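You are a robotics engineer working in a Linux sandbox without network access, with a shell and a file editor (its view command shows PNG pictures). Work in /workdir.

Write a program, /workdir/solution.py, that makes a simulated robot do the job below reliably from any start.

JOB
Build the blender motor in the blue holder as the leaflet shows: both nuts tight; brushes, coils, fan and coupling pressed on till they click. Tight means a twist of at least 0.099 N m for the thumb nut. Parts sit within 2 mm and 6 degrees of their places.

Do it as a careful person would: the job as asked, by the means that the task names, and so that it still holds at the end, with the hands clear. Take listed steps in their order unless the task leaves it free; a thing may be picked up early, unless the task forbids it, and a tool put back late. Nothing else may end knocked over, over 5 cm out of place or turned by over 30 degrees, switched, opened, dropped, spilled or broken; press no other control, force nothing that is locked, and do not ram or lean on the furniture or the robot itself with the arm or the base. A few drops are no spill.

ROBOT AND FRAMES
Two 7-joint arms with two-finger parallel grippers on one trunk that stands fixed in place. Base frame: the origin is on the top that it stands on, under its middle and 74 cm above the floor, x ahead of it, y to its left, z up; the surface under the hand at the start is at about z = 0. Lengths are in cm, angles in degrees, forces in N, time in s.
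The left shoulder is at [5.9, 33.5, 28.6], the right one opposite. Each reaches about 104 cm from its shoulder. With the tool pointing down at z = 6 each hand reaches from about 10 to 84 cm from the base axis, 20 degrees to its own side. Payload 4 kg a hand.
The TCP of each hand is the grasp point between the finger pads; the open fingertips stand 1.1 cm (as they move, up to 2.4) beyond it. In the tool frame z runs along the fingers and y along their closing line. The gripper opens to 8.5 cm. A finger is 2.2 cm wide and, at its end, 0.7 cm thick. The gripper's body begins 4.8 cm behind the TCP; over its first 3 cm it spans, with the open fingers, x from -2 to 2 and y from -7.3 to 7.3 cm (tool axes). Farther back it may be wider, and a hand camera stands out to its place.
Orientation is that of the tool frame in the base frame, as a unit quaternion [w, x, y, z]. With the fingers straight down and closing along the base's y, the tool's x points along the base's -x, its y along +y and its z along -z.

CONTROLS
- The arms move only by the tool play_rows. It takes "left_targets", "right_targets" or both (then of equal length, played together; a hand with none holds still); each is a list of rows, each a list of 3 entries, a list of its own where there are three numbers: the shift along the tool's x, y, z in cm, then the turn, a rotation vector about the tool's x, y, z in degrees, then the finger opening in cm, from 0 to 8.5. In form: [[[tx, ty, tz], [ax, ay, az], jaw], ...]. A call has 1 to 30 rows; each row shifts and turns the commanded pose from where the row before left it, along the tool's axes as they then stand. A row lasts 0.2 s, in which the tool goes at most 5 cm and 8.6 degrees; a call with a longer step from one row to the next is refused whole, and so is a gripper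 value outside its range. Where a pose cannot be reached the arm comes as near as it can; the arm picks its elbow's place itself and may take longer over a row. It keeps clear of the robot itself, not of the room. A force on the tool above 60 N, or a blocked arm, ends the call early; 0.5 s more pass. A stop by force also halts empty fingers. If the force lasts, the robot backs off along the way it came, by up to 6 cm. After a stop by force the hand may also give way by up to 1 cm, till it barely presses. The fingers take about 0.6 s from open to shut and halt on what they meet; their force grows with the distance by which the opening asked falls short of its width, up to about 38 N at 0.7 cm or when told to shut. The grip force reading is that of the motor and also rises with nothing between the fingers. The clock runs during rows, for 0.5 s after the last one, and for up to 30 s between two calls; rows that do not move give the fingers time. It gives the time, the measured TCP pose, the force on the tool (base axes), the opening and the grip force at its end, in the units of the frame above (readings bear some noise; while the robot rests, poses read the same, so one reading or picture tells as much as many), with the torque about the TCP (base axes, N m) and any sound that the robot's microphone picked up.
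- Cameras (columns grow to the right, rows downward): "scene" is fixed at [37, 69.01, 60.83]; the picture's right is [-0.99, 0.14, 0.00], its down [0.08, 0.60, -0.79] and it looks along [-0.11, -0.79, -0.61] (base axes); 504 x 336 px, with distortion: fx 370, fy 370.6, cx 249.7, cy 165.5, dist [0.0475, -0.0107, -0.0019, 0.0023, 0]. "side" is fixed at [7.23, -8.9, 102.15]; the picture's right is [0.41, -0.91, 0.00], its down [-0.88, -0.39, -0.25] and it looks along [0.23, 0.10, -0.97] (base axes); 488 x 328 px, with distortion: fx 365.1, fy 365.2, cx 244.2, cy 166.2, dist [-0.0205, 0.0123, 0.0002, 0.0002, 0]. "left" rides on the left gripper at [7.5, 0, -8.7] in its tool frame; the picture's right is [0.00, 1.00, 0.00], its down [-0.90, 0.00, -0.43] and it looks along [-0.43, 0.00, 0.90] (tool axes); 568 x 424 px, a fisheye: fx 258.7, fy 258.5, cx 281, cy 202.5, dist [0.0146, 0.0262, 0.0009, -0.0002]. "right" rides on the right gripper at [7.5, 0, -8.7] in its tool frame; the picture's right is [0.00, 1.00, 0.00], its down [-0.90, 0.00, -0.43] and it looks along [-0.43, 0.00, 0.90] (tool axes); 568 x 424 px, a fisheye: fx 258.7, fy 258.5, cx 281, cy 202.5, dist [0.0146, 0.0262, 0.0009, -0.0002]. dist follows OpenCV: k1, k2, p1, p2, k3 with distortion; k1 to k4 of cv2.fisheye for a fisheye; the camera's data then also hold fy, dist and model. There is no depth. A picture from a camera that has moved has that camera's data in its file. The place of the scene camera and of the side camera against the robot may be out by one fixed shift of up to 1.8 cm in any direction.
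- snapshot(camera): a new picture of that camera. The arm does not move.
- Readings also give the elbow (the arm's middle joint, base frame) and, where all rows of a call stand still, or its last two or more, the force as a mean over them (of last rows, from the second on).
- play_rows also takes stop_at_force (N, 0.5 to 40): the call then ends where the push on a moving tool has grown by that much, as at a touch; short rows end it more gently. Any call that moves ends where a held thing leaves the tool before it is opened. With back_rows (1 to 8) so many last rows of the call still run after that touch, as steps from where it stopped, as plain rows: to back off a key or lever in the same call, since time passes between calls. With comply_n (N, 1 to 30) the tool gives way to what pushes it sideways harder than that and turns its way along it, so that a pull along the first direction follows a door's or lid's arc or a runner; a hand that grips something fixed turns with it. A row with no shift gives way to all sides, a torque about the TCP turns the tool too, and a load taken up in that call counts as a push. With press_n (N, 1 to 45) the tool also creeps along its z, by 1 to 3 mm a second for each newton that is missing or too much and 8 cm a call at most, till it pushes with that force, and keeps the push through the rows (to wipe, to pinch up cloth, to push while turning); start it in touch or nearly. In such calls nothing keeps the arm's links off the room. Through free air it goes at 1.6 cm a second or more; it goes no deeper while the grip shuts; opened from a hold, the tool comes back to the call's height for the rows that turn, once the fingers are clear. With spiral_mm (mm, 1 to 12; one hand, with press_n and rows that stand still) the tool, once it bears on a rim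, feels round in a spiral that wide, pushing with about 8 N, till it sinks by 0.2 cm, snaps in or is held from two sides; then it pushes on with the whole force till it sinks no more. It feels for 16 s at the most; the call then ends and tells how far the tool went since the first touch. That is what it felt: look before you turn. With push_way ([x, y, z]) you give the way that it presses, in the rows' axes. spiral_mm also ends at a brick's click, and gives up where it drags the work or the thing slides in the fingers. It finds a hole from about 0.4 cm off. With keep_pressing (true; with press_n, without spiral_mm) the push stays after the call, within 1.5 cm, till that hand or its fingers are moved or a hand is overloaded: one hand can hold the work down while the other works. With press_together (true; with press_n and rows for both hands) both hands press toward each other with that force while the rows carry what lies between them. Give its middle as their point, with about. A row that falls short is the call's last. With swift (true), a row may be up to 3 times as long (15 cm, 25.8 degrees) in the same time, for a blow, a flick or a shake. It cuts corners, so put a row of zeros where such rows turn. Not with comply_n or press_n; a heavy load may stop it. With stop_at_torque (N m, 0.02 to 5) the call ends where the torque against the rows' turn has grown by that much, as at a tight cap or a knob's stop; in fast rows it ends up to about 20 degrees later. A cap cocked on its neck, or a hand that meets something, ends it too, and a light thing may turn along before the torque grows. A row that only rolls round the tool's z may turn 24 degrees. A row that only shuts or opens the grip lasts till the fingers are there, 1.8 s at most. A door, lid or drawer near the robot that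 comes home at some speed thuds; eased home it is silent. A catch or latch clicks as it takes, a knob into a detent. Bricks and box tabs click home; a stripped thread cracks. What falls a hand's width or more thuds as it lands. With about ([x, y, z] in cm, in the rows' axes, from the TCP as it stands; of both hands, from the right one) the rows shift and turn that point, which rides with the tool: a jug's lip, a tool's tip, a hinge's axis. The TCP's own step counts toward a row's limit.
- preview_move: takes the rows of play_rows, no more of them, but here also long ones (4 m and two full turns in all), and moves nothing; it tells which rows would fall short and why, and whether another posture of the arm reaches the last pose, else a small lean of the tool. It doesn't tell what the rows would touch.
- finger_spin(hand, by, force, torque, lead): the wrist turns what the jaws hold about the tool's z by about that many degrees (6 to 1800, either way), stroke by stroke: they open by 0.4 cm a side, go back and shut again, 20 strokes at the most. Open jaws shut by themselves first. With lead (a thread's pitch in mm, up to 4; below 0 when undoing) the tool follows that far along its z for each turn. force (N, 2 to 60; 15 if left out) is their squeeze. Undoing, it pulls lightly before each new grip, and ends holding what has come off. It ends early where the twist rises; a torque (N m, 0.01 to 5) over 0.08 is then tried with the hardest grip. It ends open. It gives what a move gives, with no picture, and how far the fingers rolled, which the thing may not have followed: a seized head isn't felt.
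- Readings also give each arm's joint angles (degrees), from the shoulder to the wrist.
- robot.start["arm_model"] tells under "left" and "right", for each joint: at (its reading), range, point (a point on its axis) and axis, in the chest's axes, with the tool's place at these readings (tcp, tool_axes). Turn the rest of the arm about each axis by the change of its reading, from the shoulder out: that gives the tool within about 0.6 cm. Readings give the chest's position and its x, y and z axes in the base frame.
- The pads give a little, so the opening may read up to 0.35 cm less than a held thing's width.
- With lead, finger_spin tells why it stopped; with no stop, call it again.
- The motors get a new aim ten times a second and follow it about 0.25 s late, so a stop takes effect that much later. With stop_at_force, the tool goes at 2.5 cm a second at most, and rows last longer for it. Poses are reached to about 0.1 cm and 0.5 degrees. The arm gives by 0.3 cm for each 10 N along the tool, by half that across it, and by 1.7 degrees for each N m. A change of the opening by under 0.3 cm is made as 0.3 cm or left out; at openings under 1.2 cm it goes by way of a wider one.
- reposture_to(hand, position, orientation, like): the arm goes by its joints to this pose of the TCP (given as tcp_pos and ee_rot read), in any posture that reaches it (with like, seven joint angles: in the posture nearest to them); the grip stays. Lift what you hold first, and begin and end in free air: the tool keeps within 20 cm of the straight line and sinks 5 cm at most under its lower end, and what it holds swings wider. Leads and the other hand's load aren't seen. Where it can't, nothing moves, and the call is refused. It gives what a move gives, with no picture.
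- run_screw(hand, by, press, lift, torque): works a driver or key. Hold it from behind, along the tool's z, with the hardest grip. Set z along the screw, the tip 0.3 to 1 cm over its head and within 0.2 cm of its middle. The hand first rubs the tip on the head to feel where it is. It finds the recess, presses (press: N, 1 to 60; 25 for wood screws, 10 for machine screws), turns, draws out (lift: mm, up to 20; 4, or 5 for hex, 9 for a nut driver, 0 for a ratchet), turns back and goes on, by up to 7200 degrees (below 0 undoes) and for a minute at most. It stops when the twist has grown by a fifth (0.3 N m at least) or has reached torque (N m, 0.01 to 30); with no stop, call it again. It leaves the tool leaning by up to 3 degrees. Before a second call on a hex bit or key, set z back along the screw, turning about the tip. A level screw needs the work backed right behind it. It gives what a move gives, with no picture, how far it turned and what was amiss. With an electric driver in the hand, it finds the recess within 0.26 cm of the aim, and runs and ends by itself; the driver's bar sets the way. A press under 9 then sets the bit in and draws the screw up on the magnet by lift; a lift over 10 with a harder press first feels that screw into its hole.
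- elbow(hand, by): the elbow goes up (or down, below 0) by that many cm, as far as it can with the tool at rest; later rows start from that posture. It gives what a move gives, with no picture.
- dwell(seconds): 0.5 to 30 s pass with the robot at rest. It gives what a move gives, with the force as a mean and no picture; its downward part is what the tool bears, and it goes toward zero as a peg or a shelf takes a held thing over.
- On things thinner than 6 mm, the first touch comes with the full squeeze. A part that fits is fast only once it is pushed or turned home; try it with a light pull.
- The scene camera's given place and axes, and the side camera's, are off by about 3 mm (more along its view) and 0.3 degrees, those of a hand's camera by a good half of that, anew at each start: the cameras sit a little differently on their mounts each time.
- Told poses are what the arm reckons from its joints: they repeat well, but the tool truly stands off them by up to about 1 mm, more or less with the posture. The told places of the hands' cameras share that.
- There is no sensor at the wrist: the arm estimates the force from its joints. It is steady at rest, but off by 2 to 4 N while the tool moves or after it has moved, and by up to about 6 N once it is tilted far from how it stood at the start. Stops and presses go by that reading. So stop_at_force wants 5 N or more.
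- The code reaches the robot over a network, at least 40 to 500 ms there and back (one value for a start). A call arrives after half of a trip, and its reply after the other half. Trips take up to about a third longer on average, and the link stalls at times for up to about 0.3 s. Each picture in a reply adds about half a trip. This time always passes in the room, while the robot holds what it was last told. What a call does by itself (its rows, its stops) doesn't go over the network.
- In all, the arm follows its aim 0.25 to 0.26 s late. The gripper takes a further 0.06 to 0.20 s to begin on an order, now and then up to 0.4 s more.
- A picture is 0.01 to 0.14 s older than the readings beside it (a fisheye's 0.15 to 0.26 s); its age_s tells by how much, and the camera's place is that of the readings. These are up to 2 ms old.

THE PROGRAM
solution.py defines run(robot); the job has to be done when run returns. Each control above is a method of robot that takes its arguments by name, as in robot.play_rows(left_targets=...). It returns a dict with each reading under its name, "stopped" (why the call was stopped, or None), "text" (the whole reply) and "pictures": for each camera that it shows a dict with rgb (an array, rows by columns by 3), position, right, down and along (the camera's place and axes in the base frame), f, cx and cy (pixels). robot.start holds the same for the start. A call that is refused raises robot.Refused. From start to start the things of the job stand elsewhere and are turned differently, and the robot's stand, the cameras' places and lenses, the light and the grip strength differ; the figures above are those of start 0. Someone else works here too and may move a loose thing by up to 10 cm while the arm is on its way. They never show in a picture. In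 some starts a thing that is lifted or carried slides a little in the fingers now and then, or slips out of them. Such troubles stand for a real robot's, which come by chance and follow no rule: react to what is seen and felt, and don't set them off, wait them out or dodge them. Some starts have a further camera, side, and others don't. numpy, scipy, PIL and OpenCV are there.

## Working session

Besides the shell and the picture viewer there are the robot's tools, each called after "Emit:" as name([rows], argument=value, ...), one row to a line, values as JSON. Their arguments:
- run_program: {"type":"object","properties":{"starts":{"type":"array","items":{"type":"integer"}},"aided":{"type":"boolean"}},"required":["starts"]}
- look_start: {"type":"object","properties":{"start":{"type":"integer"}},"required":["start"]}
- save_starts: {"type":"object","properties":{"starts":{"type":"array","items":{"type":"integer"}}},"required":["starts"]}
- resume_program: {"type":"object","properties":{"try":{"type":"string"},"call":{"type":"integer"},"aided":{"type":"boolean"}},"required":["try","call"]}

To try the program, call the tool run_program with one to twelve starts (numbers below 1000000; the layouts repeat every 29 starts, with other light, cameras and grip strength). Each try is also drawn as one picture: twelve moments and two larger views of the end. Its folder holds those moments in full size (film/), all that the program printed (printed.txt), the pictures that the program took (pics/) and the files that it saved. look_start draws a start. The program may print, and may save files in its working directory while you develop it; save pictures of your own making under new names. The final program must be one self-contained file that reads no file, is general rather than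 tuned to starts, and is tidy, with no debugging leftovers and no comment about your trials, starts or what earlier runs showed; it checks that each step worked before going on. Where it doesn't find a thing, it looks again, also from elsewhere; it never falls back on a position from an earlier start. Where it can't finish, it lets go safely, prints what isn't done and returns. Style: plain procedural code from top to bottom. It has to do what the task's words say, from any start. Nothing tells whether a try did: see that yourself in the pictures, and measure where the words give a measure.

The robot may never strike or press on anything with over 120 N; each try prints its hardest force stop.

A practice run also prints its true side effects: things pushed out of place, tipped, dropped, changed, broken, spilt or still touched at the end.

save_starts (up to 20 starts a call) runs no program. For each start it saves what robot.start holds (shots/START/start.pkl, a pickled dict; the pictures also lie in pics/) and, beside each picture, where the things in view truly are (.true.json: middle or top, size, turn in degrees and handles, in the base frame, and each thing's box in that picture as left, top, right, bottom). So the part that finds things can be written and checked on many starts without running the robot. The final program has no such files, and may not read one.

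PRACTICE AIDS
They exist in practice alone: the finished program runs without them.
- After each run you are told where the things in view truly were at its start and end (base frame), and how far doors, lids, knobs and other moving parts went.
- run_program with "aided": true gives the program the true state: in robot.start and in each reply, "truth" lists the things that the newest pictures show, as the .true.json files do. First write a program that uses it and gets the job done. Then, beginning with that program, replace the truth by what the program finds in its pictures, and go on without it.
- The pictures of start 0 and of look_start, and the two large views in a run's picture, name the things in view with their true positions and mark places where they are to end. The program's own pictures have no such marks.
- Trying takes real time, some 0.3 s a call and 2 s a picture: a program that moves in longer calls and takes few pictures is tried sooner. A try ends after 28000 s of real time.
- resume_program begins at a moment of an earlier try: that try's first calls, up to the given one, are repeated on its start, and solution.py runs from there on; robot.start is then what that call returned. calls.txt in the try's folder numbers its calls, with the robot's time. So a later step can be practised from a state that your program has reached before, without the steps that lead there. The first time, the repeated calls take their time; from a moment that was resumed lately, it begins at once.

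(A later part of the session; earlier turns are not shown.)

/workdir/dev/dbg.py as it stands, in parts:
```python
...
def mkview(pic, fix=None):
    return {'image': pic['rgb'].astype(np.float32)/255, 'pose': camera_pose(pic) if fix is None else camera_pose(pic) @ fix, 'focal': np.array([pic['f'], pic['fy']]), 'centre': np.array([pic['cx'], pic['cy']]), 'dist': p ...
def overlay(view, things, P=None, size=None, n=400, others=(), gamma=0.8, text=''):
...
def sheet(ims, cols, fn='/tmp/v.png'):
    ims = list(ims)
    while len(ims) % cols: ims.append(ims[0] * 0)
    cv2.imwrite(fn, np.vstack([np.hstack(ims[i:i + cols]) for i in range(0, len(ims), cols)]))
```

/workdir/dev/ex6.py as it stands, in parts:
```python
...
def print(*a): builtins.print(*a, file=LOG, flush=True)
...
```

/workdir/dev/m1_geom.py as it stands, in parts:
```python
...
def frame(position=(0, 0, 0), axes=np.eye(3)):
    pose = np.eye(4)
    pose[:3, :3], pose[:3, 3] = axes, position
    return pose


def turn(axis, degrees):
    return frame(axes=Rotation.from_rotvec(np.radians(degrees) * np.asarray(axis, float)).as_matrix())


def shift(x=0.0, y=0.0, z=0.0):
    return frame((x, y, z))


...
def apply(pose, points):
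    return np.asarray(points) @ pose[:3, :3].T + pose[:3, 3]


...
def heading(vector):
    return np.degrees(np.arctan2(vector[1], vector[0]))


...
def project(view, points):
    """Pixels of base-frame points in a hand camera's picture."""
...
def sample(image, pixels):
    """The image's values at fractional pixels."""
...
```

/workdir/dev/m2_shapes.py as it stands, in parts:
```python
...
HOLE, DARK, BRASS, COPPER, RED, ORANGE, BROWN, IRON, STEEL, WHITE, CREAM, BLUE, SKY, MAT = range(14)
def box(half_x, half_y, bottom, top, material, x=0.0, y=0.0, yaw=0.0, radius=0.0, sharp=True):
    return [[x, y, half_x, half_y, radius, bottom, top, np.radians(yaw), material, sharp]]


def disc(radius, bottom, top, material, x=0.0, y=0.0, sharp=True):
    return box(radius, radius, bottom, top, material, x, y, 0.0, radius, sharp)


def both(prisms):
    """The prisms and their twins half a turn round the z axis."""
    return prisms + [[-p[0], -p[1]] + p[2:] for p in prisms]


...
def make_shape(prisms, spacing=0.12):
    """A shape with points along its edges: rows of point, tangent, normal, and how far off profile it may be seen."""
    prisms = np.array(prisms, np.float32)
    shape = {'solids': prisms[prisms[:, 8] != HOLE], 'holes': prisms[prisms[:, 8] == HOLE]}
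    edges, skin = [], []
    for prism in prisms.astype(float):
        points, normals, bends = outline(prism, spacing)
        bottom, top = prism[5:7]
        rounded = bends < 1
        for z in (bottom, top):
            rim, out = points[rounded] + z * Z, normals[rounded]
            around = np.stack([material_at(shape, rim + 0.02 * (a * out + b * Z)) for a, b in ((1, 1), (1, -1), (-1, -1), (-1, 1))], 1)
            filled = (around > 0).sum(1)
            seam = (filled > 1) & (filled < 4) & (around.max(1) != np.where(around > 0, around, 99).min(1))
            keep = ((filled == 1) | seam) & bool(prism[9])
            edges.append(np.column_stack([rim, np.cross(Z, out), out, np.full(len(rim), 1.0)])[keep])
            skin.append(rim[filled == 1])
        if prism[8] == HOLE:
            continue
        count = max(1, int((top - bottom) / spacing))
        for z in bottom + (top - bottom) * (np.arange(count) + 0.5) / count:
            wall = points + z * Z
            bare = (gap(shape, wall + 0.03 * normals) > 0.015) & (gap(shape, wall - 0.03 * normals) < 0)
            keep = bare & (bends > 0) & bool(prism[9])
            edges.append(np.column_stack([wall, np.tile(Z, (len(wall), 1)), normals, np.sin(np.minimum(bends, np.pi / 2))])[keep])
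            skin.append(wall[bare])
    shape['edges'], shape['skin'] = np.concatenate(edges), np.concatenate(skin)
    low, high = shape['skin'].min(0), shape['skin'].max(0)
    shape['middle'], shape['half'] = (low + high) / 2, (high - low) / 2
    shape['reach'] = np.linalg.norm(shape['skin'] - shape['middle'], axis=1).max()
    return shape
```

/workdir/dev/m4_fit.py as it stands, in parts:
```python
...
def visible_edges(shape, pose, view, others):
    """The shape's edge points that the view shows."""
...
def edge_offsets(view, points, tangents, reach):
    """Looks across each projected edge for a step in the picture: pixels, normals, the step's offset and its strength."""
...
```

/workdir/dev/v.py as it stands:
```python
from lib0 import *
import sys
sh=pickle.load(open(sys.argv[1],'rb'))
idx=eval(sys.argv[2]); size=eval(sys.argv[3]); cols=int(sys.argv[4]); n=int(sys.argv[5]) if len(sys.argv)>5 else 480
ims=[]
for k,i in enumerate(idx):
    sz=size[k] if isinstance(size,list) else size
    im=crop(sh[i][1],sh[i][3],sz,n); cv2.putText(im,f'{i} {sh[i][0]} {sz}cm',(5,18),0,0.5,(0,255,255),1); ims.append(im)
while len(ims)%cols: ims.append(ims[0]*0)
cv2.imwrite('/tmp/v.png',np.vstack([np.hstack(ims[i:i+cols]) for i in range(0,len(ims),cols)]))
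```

View /tmp/v.png

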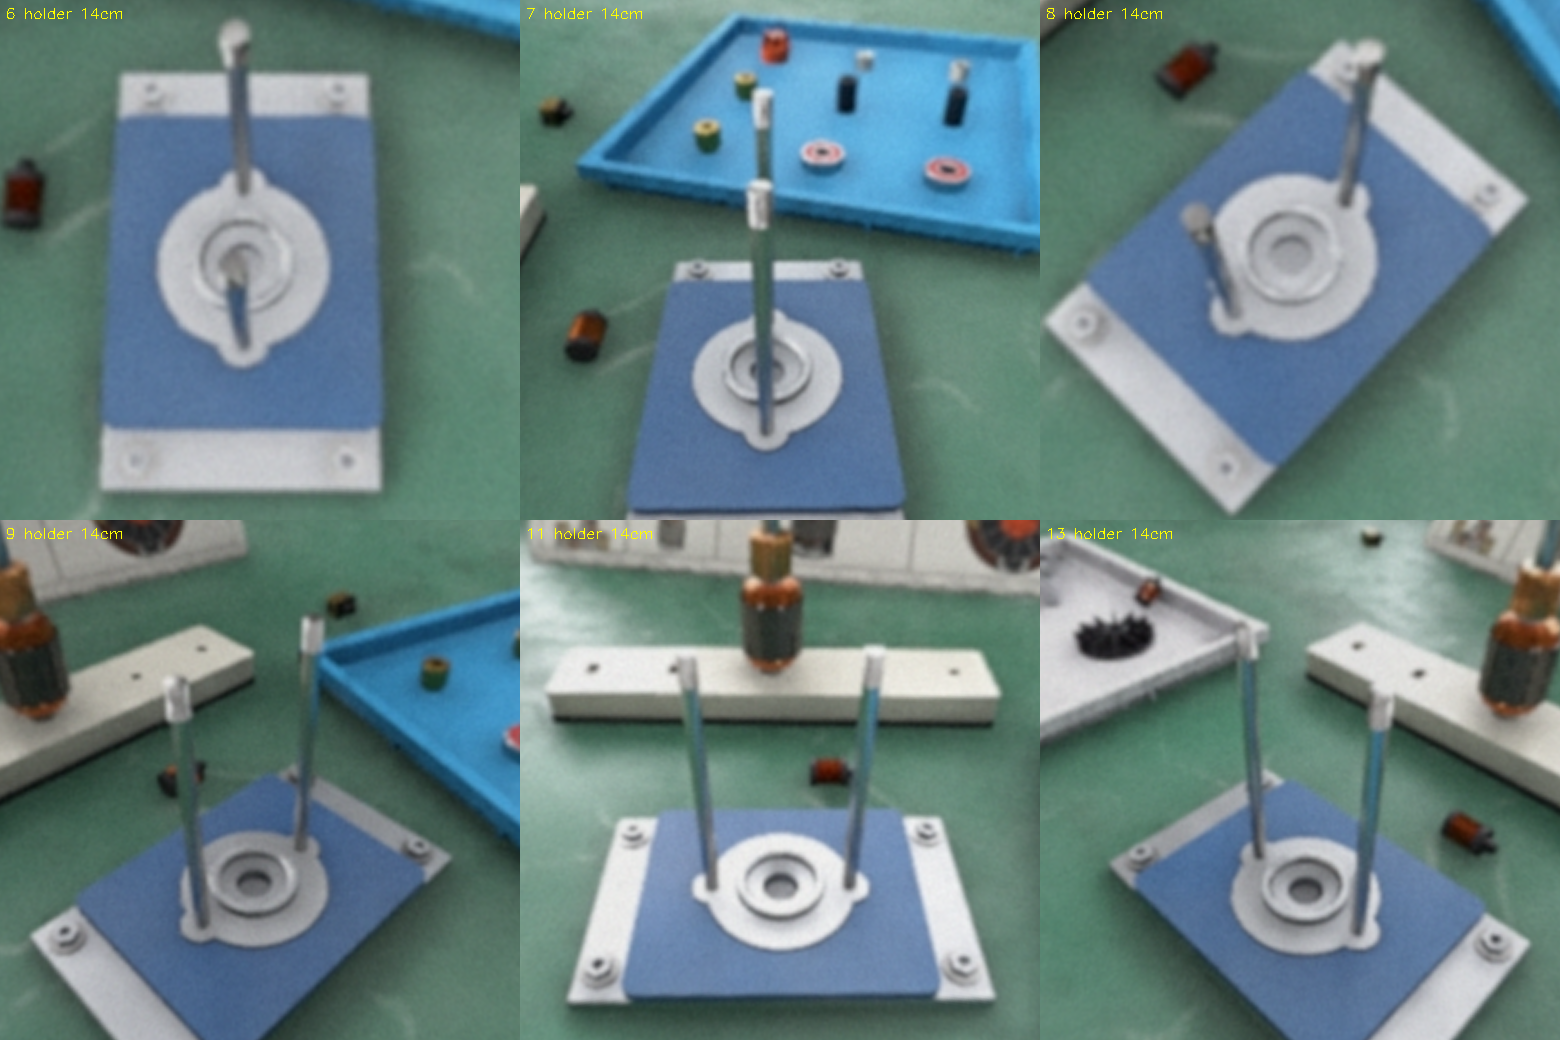

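```bash
cd /workdir/dev; python3 - <<'E'
s=open('m2_shapes.py').read()
s=s.replace("    for prism in prisms.astype(float):\n","    for number, prism in enumerate(prisms.astype(float)):\n")
s=s.replace("edges.append(np.column_stack([rim, np.cross(Z, out), out, np.full(len(rim), 1.0)])[keep])","edges.append(np.column_stack([rim, np.cross(Z, out), out, np.tile([1.0, number], (len(rim), 1))])[keep])")
s=s.replace("np.sin(np.minimum(bends, np.pi / 2))])[keep])","np.sin(np.minimum(bends, np.pi / 2)), np.full(len(wall), number)])[keep])")
open('m2_shapes.py','w').write(s)
E
cat > ba.py <<'E'
exec(open('m1_geom.py').read()+open('m2_shapes.py').read()+open('m4_fit.py').read()+open('dbg.py').read())
def load(run): return pickle.load(open(f'../runs/{run}/shots.pkl','rb'))
def dpoints(pr0, pr1, e):
    i=e[:,10].astype(int); a=np.array(pr0,float)[i]; d=np.array(pr1,float)[i]-a
    n=e[:,6:9]; c,s=np.cos(a[:,7]),np.sin(a[:,7])
    lx=n[:,0]*c+n[:,1]*s; ly=-n[:,0]*s+n[:,1]*c
    ux=np.sign(lx)*(d[:,2]-d[:,4]); uy=np.sign(ly)*(d[:,3]-d[:,4])
    f=(e[:,2]-a[:,5])/(a[:,6]-a[:,5])
    return np.stack([d[:,0]+ux*c-uy*s+d[:,4]*n[:,0], d[:,1]+ux*s+uy*c+d[:,4]*n[:,1], d[:,5]*(1-f)+d[:,6]*f],1)
def ba(objs, P, views, sig=0.1, reaches=(6,4,3,2,1.5,1.5,1.2), mount=None, msig=(0.15,0.2), vsig=0.03, fixed=(), hand=None, spacing=0.1, verbose=True):
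    """objs: list of dict(fn,pose,slack,views(optional idx)); P: params dict"""
    names=[k for k in P if k not in fixed]; P=dict(P); P0=dict(P)
    nP,nO,nV=len(names),6*len(objs),3*len(views); N=nP+nO+6+nV
    prior=np.concatenate([[sig[k] if isinstance(sig,dict) and k in sig else (0.1 if isinstance(sig,dict) else sig) for k in names]]+[np.r_[o['slack'][:3],np.radians(o['slack'][3:])] for o in objs]+[[msig[0]]*3+[np.radians(msig[1])]*3,[vsig]*nV])
    x=np.zeros(N); base=[v['pose'].copy() for v in views]; pose0=[o['pose'].copy() for o in objs]
    mount=np.eye(4) if mount is None else mount
    def setup():
        for j,k in enumerate(names): P[k]=P0[k]+x[j]
        for j,o in enumerate(objs):
            u=x[nP+6*j:nP+6*j+6]; o['pose']=frame(pose0[j][:3,3]+u[:3])@turn(u[3:],np.degrees(1))@frame(axes=pose0[j][:3,:3]); o['prisms']=o['fn'](P); o['shape']=make_shape(o['prisms'],o.get('spacing',spacing))
        m=x[nP+nO:nP+nO+6]; M=mount@frame(m[:3])@turn(m[3:],np.degrees(1))
        for j,v in enumerate(views): v['pose']=frame(x[nP+nO+6+3*j:][:3])@base[j]@M
        return M
    for reach in reaches:
        M=setup(); J=[];r=[];w=[]
        for oi,o in enumerate(objs):
            pert=[o['fn']({**P,k:P[k]+1e-3}) for k in names]
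            for vi,v in enumerate(views):
                if 'views' in o and vi not in o['views']: continue
                e=visible_edges(o['shape'],o['pose'],v,[u for u in objs if u is not o and ('views' not in u or vi in u['views'])])
                if len(e)<5: continue
                R=o['pose'][:3,:3]; pts=apply(o['pose'],e[:,:3])
                px,ac,off,st=edge_offsets(v,pts,e[:,3:6]@R.T,reach)
                g=np.stack([((project(v,pts+1e-3*a)-px)*ac).sum(1) for a in np.eye(3)],1)*1e3
                j=np.zeros((len(e),N))
                for k in range(nP): j[:,k]=((dpoints(o['prisms'],pert[k],e)@R.T)*g).sum(1)*1e3
                j[:,nP+6*oi:nP+6*oi+6]=np.hstack([g,np.cross(pts-o['pose'][:3,3],g)])
                Rc=v['pose'][:3,:3]
                j[:,nP+nO:nP+nO+6]=-np.hstack([g@Rc,np.cross(pts-v['pose'][:3,3],g)@Rc])
                j[:,nP+nO+6+3*vi:nP+nO+9+3*vi]=-g
                J.append(j);r.append(off);w.append(st)
        J,r,w=np.concatenate(J),np.concatenate(r),np.concatenate(w); step=np.zeros(N)
        for sc in (0.6*reach,0.4*reach,0.3*reach,0.3*reach):
            W=1.5*w/(1+((r-J@step)/sc)**2)**2; H=J.T*W@J+np.diag(prior**-2.)
            step=np.linalg.solve(H,J.T*W@r-x/prior**2)
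        x+=step
    M=setup(); sd=np.sqrt(np.diag(np.linalg.inv(H)))
    if verbose:
        print('n',len(r),'med res',np.median(np.abs(r-J@step)).round(3))
        print(' '.join(f'{k}={P[k]:.3f}({sd[j]*1000:.0f})' for j,k in enumerate(names)))
        for o in objs: print('pose',o['pose'][:3,3],'yaw',round(heading(o['pose'][:3,0]),2),'z axis',o['pose'][:3,2])
        print('mount',M[:3,3],np.degrees(Rotation.from_matrix(M[:3,:3]).as_rotvec()),'view shifts rms',x[-nV:].reshape(-1,3).std(0))
    return P,M
E
cat > b1.py <<'E'
exec(open('ba.py').read())
sh=load('009_start11')
V=[mkview(sh[i][1]) for i in range(6,16)]
print([np.round(sh[i][3],2) for i in (6,)])
def holder(p):
    return (box(p['wx'],p['wy'],0,p['wz'],STEEL)+box(p['bx'],p['by'],0,p['bz'],BLUE,radius=0.3)+disc(p['dr'],p['bz']-0.1,p['dz'],STEEL)+both(disc(p['er'],p['bz']-0.1,p['dz'],STEEL,x=p['sx']))
      +disc(p['rr'],p['bz'],p['rz'],STEEL)+disc(p['sr'],p['sz'],5,HOLE)+disc(p['hr'],p['hz'],5,HOLE)+both(disc(p['tr'],p['bz'],p['tz'],IRON,x=p['sx']))+both(disc(p['ur'],p['tz']-0.01,p['uz'],WHITE,x=p['sx'])))
P=dict(wx=5.75,wy=3.6,wz=0.3,bx=4.25,by=3.6,bz=0.8,dr=2.3,dz=0.9,er=0.65,sx=2.3,rr=1.35,rz=1.25,sr=1.1,sz=0.85,hr=0.5,hz=0.3,tr=0.25,tz=8.7,ur=0.25,uz=9.5)
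o=dict(fn=holder,pose=shift(49.9,-5.3,0)@turn(Z,-1),slack=[1,1,0.2,0.01,0.01,5])
o['shape']=make_shape(holder(P))
sheet([overlay(V[i],[o],o['pose'][:3,3]+4*Z,15,500) for i in (0,1,2,3,5,7)],3)
E
python3 b1.py
```

```text
[array([49.9 , -5.32,  2.  ])]
```

View /tmp/v.png

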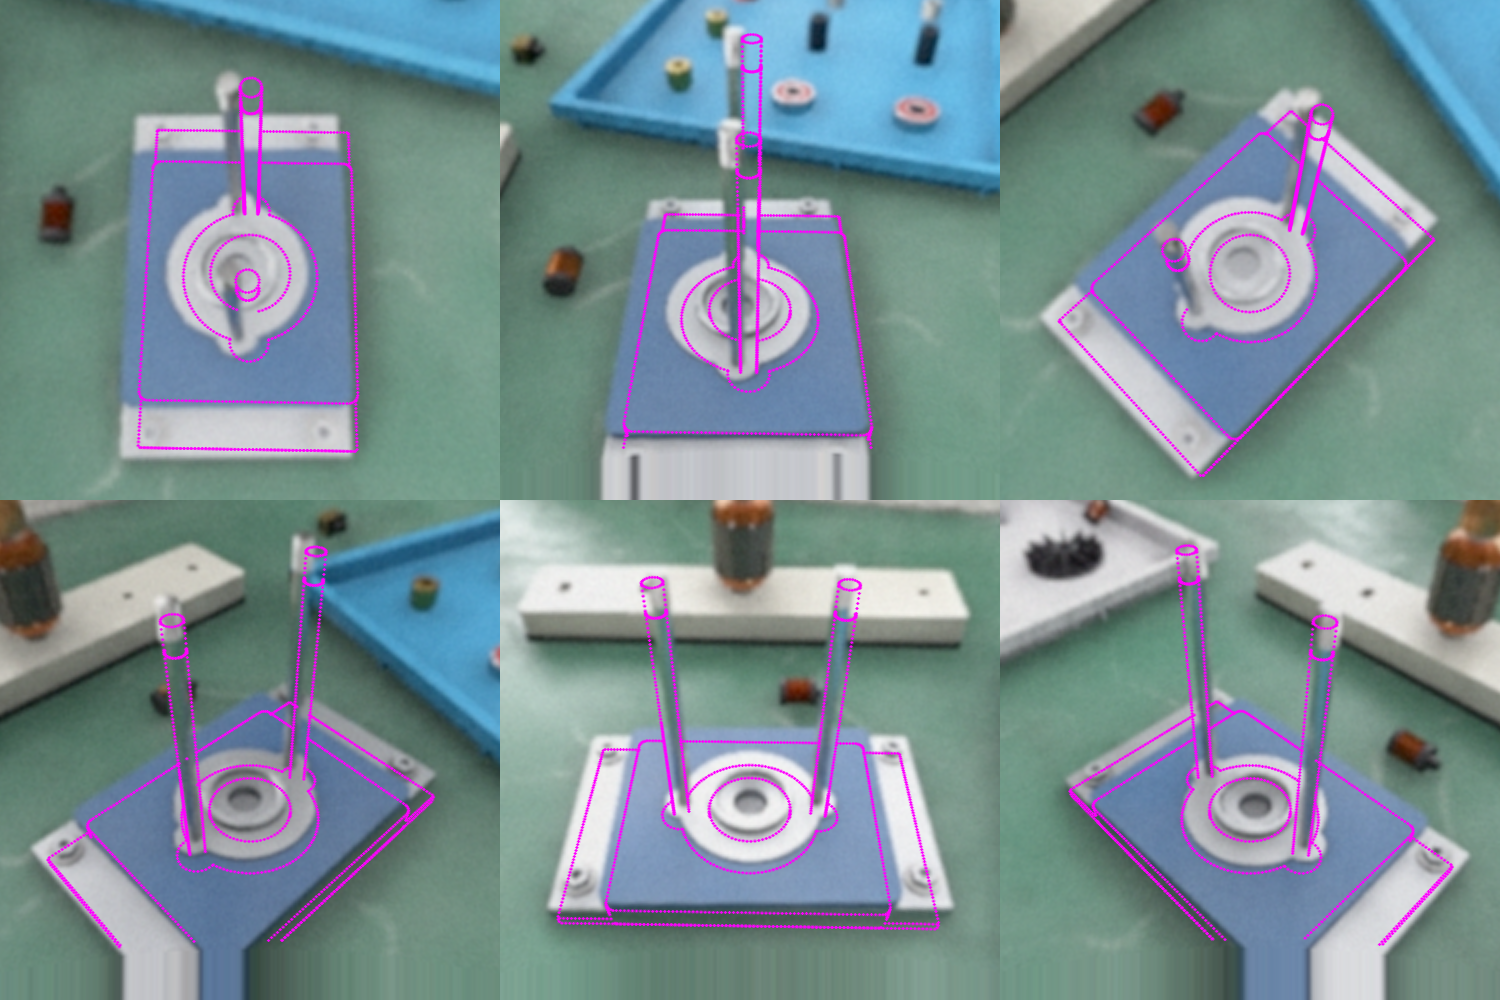

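```bash
cd /workdir/dev; python3 - <<'E'
s=open('m2_shapes.py').read()
s=s.replace("        for z in (bottom, top):\n","        for z in np.unique(prisms[:, 5:7][(prisms[:, 5:7] >= bottom) & (prisms[:, 5:7] <= top)]) if prism[8] == HOLE else (bottom, top):\n")
open('m2_shapes.py','w').write(s)
s=open('ba.py').read()
s=s.replace("    return np.stack([d[:,0]+ux*c-uy*s+d[:,4]*n[:,0], d[:,1]+ux*s+uy*c+d[:,4]*n[:,1], d[:,5]*(1-f)+d[:,6]*f],1)",
"""    lv=np.array(pr0,float)[:,5:7].ravel(); dl=np.array(pr1,float)[:,5:7].ravel()-lv
    dz=np.where((np.abs(f-0.5)<0.4999)&(np.abs(e[:,5])<0.5), dl[np.abs(e[:,2,None]-lv).argmin(1)], d[:,5]*(1-f)+d[:,6]*f)
    return np.stack([d[:,0]+ux*c-uy*s+d[:,4]*n[:,0], d[:,1]+ux*s+uy*c+d[:,4]*n[:,1], dz],1)""")
open('ba.py','w').write(s)
E
cat > b1.py <<'E'
exec(open('ba.py').read())
sh=load('009_start11')
V=[mkview(sh[i][1]) for i in range(6,16)]
def holder(p):
    return (box(p['wx'],p['wy'],0,p['wz'],STEEL)+box(p['bx'],p['by'],0,p['bz'],BLUE,radius=0.3)+disc(p['dr'],p['bz']-0.1,p['dz'],STEEL)+both(disc(p['er'],p['bz']-0.1,p['dz'],STEEL,x=p['sx']))
      +disc(p['rr'],p['bz'],p['rz'],STEEL)+disc(p['sr'],p['sz'],5,HOLE)+disc(p['hr'],p['hz'],5,HOLE)+both(disc(p['tr'],p['bz'],p['tz'],IRON,x=p['sx']))+both(disc(p['ur'],p['tz']-0.01,p['uz'],WHITE,x=p['sx'])))
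P=dict(wx=6.0,wy=3.75,wz=0.3,bx=4.4,by=3.76,bz=1.0,dr=2.3,dz=1.15,er=0.65,sx=2.3,rr=1.35,rz=1.5,sr=1.1,sz=1.1,hr=0.5,hz=0.6,tr=0.25,tz=8.9,ur=0.25,uz=9.7)
o=dict(fn=holder,pose=shift(49.95,-5.05,0)@turn(Z,0),slack=[1,1,0.02,0.01,0.01,5])
P,M=ba([o],P,V,sig=0.2,reaches=(6,5,4,3,2,2,1.5,1.5,1.2))
np.save('mount11.npy',M)
sheet([overlay(V[i],[o],o['pose'][:3,3]+4*Z,15,500) for i in (0,1,2,3,5,7)],3)
E
time python3 b1.py
```

```text
n 15453 med res 0.255
wx=5.961(25) wy=3.943(16) wz=0.169(25) bx=4.773(19) by=3.981(16) bz=0.574(23) dr=2.516(10) dz=0.717(23) er=0.697(6) sx=2.337(10) rr=1.340(8) rz=1.613(26) sr=1.110(8) sz=1.271(44) hr=0.491(13) hz=0.600(200) tr=0.237(2) tz=8.715(34) ur=0.267(3) uz=9.660(37)
pose [49.998 -4.964  0.035] yaw -0.0 z axis [-0. -0.  1.]
mount [-0.081  0.181 -0.778] [ 0.118 -0.088  0.143] view shifts rms [0.053 0.033 0.039]
real	0m3.842s
user	0m4.682s
sys	0m0.464s
```

View /tmp/v.png

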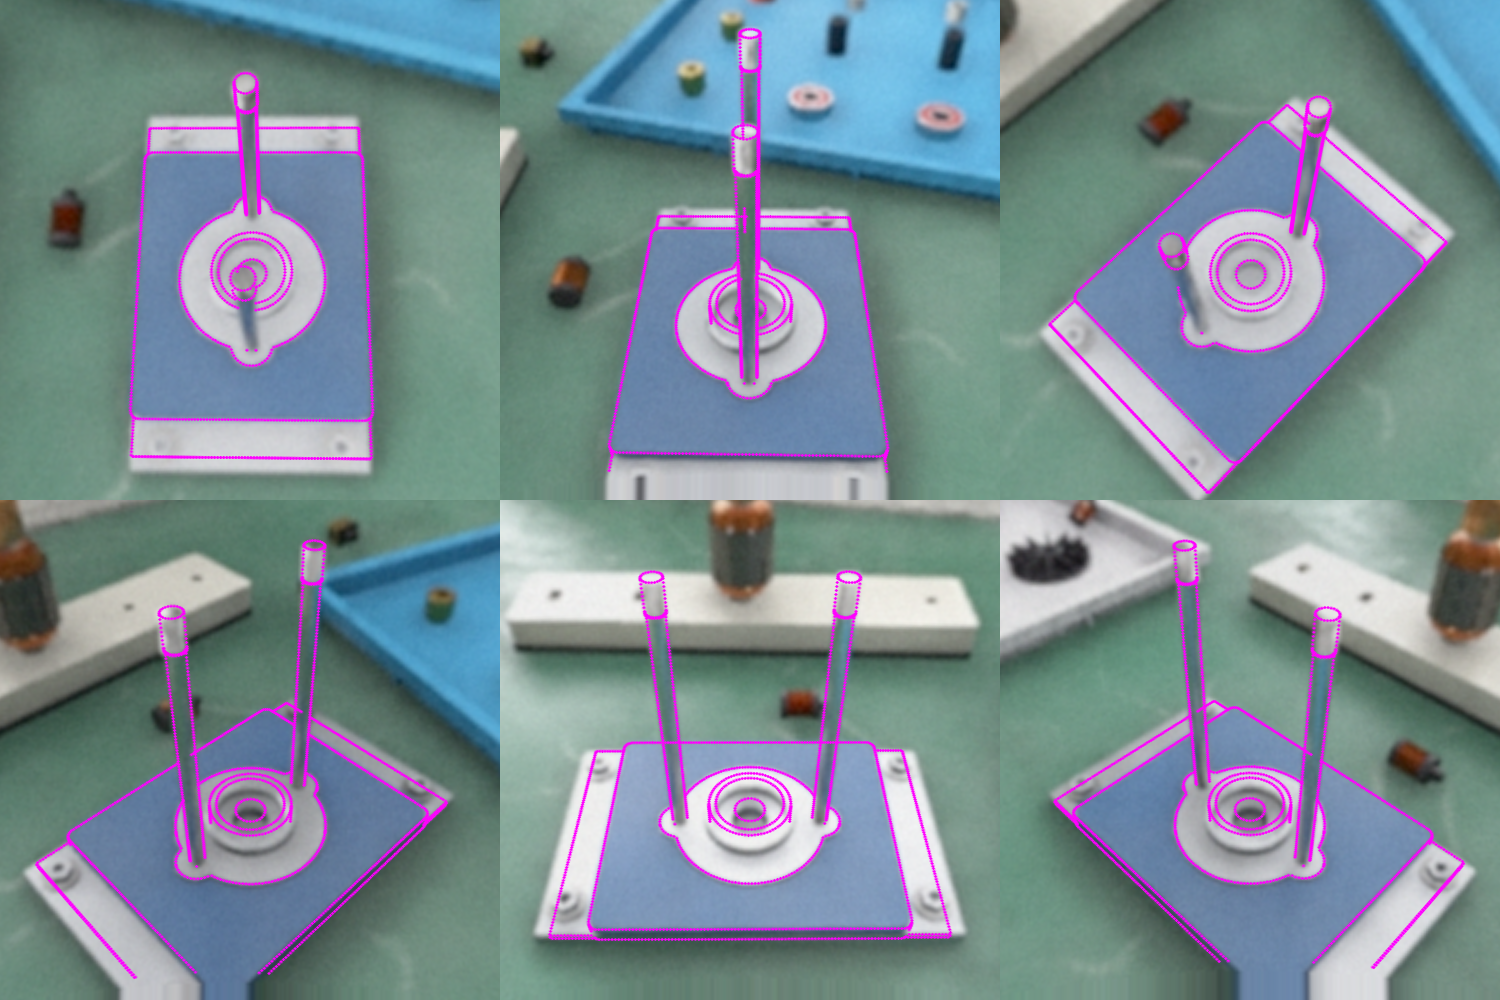

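```bash
cd /workdir/dev; cat > b1.py <<'E'
exec(open('ba.py').read())
sh=load('009_start11')
V=[mkview(sh[i][1]) for i in range(6,16)]
g=np.arange(-8,8,0.05); G=np.stack(np.meshgrid(g,g),-1)
ims=[]
for z in (0.3,0.8,1.3,1.8,2.3,2.8):
    P=np.dstack([G+[50,-5],np.full(G.shape[:2],z)])
    A=np.array([sample(v['image'],project(v,P)) for v in V])
    im=(np.clip(np.median(A,0),0,1)[::-1,:,::-1]*255).astype(np.uint8).copy(); cv2.putText(im,str(z),(3,14),0,0.5,(0,255,255),1); ims.append(cv2.resize(im,(480,480)))
sheet(ims,3)
E
time python3 b1.py
```

```text
real	0m0.752s
user	0m0.943s
sys	0m0.073s
```

View /tmp/v.png

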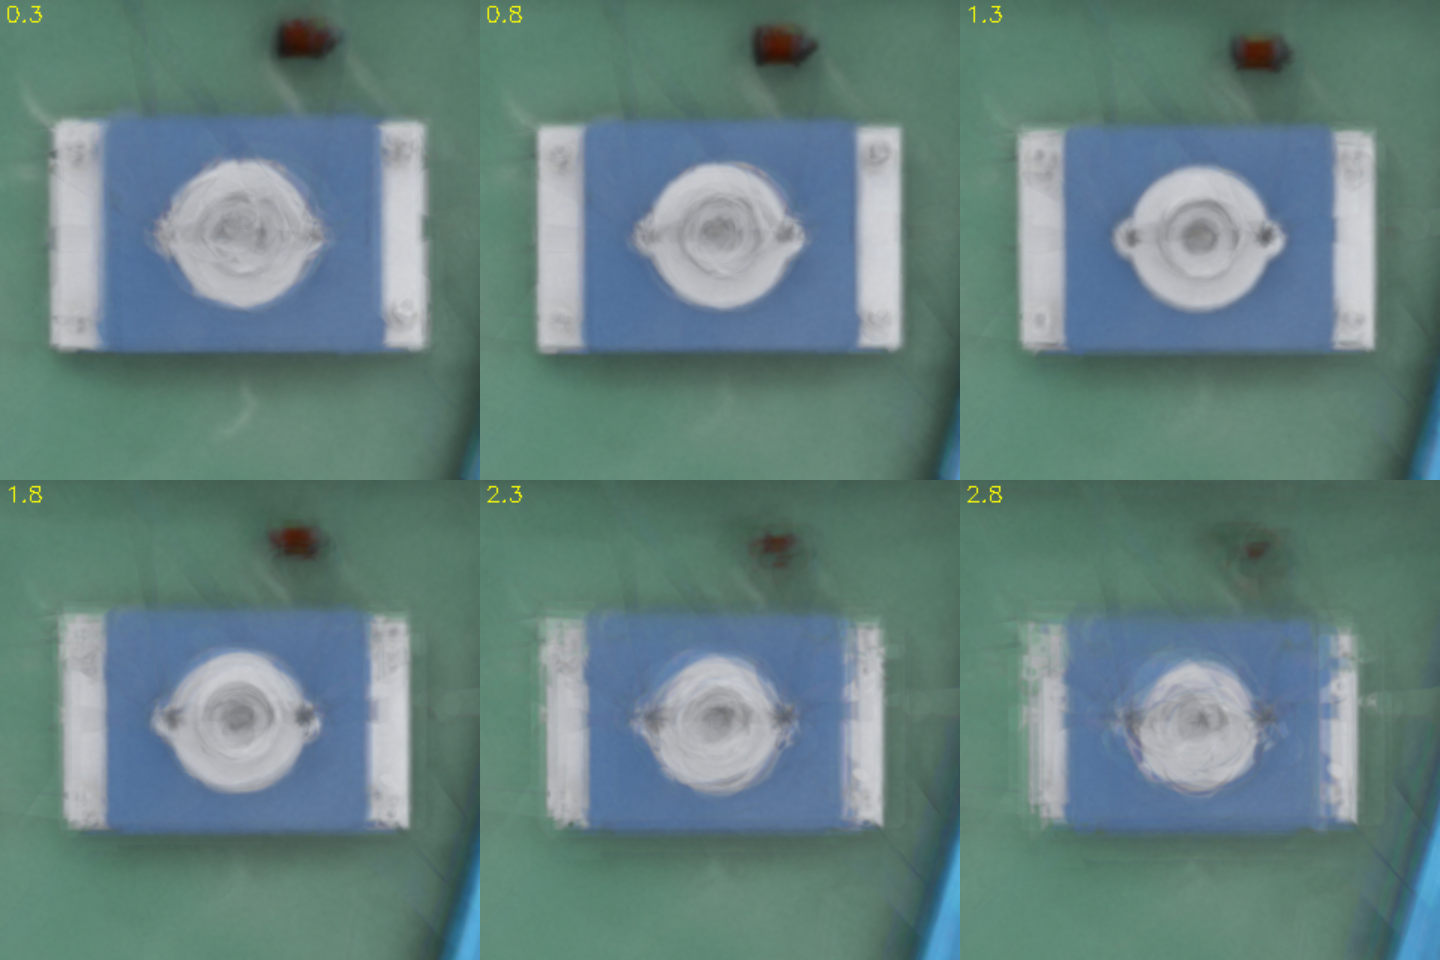

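```bash
cd /workdir/dev; cat > b1.py <<'E'
exec(open('ba.py').read())
sh=load('009_start11')
V=[mkview(sh[i][1]) for i in range(6,16)]
def holder(p):
    return (box(p['wx'],p['wy'],0,p['wz'],STEEL)+box(p['bx'],p['by'],0.001,p['bz'],BLUE,radius=0.3)+disc(p['dr'],p['bz']-0.1,p['dz'],STEEL)+both(disc(p['er'],p['bz']-0.1,p['dz'],STEEL,x=p['sx']))
      +disc(p['rr'],p['bz'],p['rz'],STEEL)+disc(p['sr'],p['sz'],5,HOLE)+disc(p['hr'],p['hz'],5,HOLE)+both(disc(p['tr'],p['bz'],p['tz'],IRON,x=p['sx']))+both(disc(p['ur'],p['tz']-0.01,p['uz'],WHITE,x=p['sx'])))
P=dict(wx=6.1,wy=3.75,wz=0.6,bx=4.5,by=3.76,bz=1.3,dr=2.4,dz=1.45,er=0.65,sx=2.3,rr=1.35,rz=2.2,sr=1.1,sz=1.7,hr=0.5,hz=1.0,tr=0.25,tz=9.2,ur=0.25,uz=10.1)
o=dict(fn=holder,pose=shift(49.98,-5.0,0)@turn(Z,0),slack=[1,1,0.001,0.01,0.01,5])
P,M=ba([o],P,V,sig=0.2,reaches=(3,3,2,2,1.5,1.5,1.2),msig=(0.03,0.2))
np.save('mount11.npy',M)
sheet([overlay(V[i],[o],o['pose'][:3,3]+1.5*Z,9,500) for i in (0,1,2,3,5,7)],3)
E
time python3 b1.py
```

```text
n 15207 med res 0.219
wx=6.078(11) wy=3.728(8) wz=0.741(24) bx=4.515(8) by=3.763(7) bz=1.142(23) dr=2.379(5) dz=1.278(23) er=0.659(5) sx=2.208(4) rr=1.384(6) rz=1.945(25) sr=1.083(6) sz=1.290(27) hr=0.581(4) hz=1.000(200) tr=0.224(2) tz=9.190(23) ur=0.249(3) uz=9.838(23)
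pose [49.987 -4.984 -0.   ] yaw -0.02 z axis [-0. -0.  1.]
mount [-0.06   0.049  0.008] [ 0.126 -0.128  0.156] view shifts rms [0.039 0.031 0.035]
real	0m3.189s
user	0m3.940s
sys	0m0.304s
```

View /tmp/v.png

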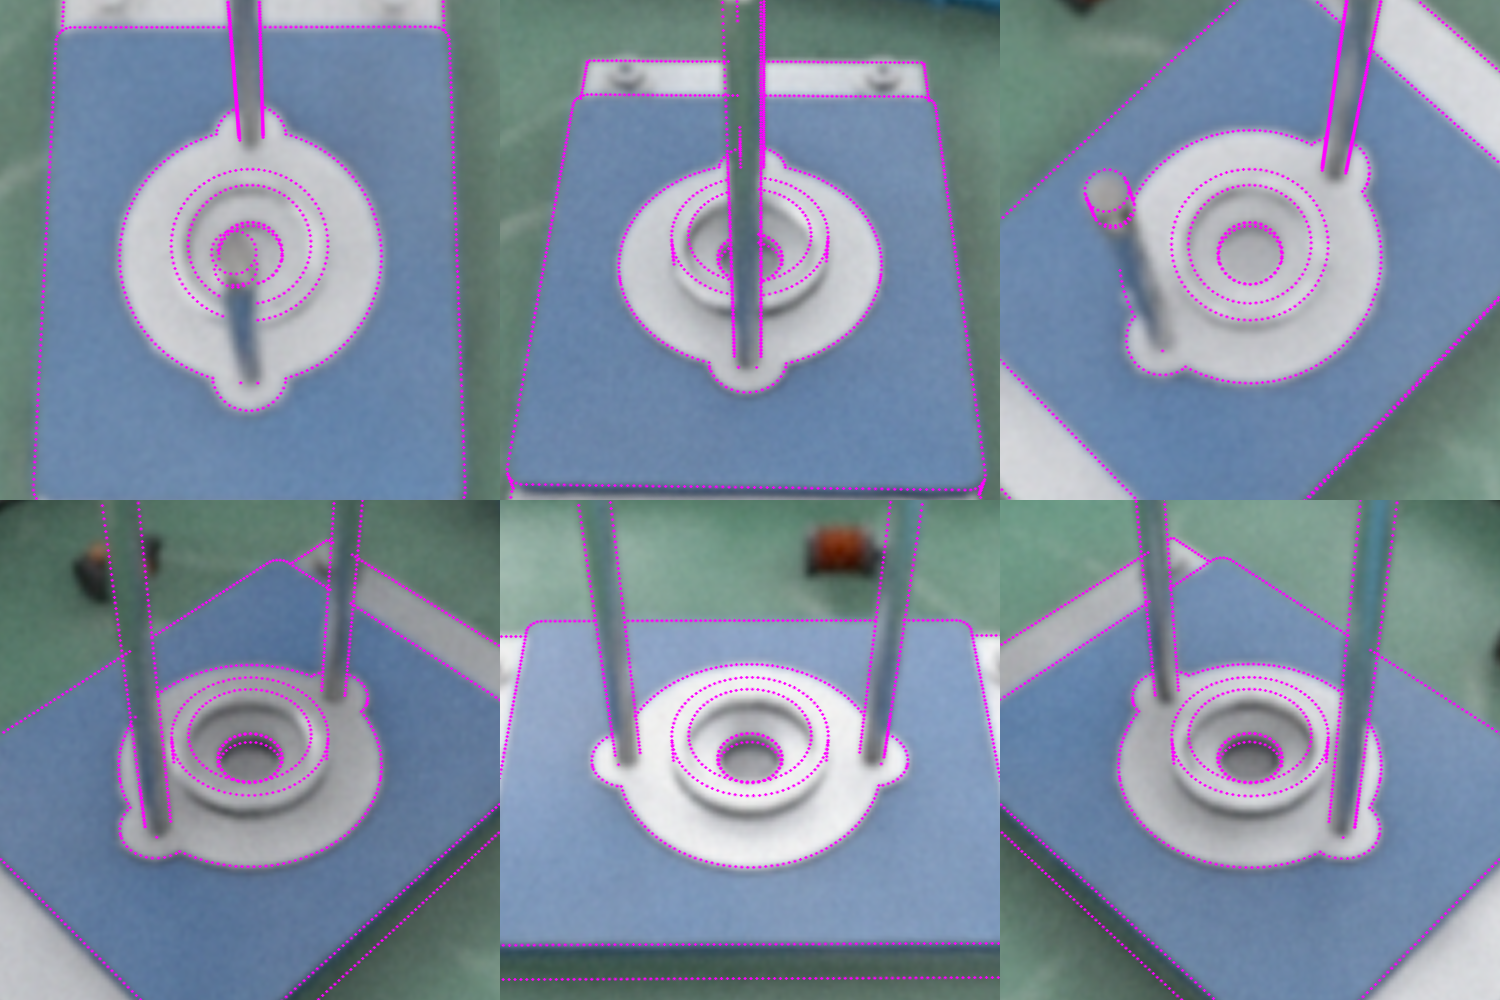

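```bash
cd /workdir/dev; python3 - <<'E'
import json,glob,collections
S=collections.defaultdict(set)
for f in glob.glob('../shots/*/pics/*.true.json'):
    d=json.load(open(f)); d=d if isinstance(d,list) else d['things']
    for t in d: S[t['name']].add(tuple(t['size']))
print(dict(S))
import pickle
for r in ('008_start24','009_start11','008_start19'):
    sh=pickle.load(open(f'../runs/{r}/shots.pkl','rb'))
    print(r,[(i,s[0]) for i,s in enumerate(sh)])
E
python3 v.py ../runs/009_start11/shots.pkl "[22,23,24,25,26,27]" 8 3 450; cp /tmp/v.png /tmp/a.png; python3 v.py ../runs/008_start24/shots.pkl "[10,12,14]" 8 3 450; python3 -c "
import cv2,numpy as np
cv2.imwrite('/tmp/v.png',np.vstack([cv2.imread('/tmp/a.png'),cv2.imread('/tmp/v.png')]))"
```

```text
{'wound stator': {(5.6, 4.8, 4.2)}, 'wound rotor': {(2.9, 2.9, 12.0)}, 'brush plate': {(5.7, 5.7, 0.4)}, 'bridge bracket': {(5.8, 5.6, 2.3)}, 'shaft bearing': {(2.1, 2.1, 0.8)}, 'long spacer': {(1.1, 1.1, 2.0)}, 'short spacer': {(1.1, 1.1, 1.0)}, 'thumb nut': {(1.3, 1.3, 1.4)}, 'carbon brush': {(1.2, 1.7, 1.6)}, 'choke coil': {(1.2, 1.2, 2.1)}}
008_start24 [(0, 'stator pre'), (1, 'stator at'), (2, 'stator held'), (3, 'stator'), (4, 'stator'), (5, 'stator'), (6, 'stator'), (7, 'stator'), (8, 'stator'), (9, 'stator'), (10, 'bridge pre'), (11, 'bridge at'), (12, 'bridge held'), (13, 'bridge'), (14, 'bridge'), (15, 'bridge'), (16, 'bridge'), (17, 'bridge'), (18, 'bridge'), (19, 'bridge'), (20, 'plate pre'), (21, 'plate at'), (22, 'plate held'), (23, 'plate'), (24, 'plate'), (25, 'plate'), (26, 'plate'), (27, 'plate'), (28, 'plate'), (29, 'plate'), (30, 'fan pre'), (31, 'fan at'), (32, 'fan held'), (33, 'fan'), (34, 'fan'), (35, 'fan'), (36, 'fan'), (37, 'fan'), (38, 'fan'), (39, 'fan')]
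009_start11 [(0, 'fingers'), (1, 'fingers'), (2, 'fingers'), (3, 'fingers'), (4, 'fingers'), (5, 'fingers'), (6, 'holder'), (7, 'holder'), (8, 'holder'), (9, 'holder'), (10, 'holder'), (11, 'holder'), (12, 'holder'), (13, 'holder'), (14, 'holder'), (15, 'holder'), (16, 'rotor'), (17, 'rotor'), (18, 'rotor'), (19, 'rotor'), (20, 'rotor'), (21, 'rotor'), (22, 'bridge'), (23, 'stator'), (24, 'stator'), (25, 'stator'), (26, 'plate'), (27, 'fan'), (28, 'blue1'), (29, 'blue1'), (30, 'blue1'), (31, 'blue1'), (32, 'blue2'), (33, 'blue2'), (34, 'blue2'), (35, 'blue3'), (36, 'blue3'), (37, 'blue3'), (38, 'choke')]
008_start19 [(0, 'brushY pre'), (1, 'brushY at'), (2, 'brushY held'), (3, 'brushY'), (4, 'brushY'), (5, 'brushY'), (6, 'brushY'), (7, 'brushY'), (8, 'brushY'), (9, 'brushY'), (10, 'brushX pre'), (11, 'brushX at'), (12, 'brushX held'), (13, 'brushX'), (14, 'brushX'), (15, 'brushX'), (16, 'brushX'), (17, 'brushX'), (18, 'brushX'), (19, 'brushX'), (20, 'choke pre'), (21, 'choke at'), (22, 'choke held'), (23, 'choke'), (24, 'choke'), (25, 'choke'), (26, 'choke'), (27, 'choke'), (28, 'choke'), (29, 'choke'), (30, 'nut pre'), (31, 'nut at'), (32, 'nut held'), (33, 'nut'), (34, 'nut'), (35, 'nut'), (36, 'nut'), (37, 'nut'), (38, 'nut'), (39, 'nut'), (40, 'coupling pre'), (41, 'coupling at'), (42, 'coupling held'), (43, 'coupling'), (44, 'coupling'), (45, 'coupling'), (46, 'coupling'), (47, 'coupling'), (48, 'coupling'), (49, 'coupling')]
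```

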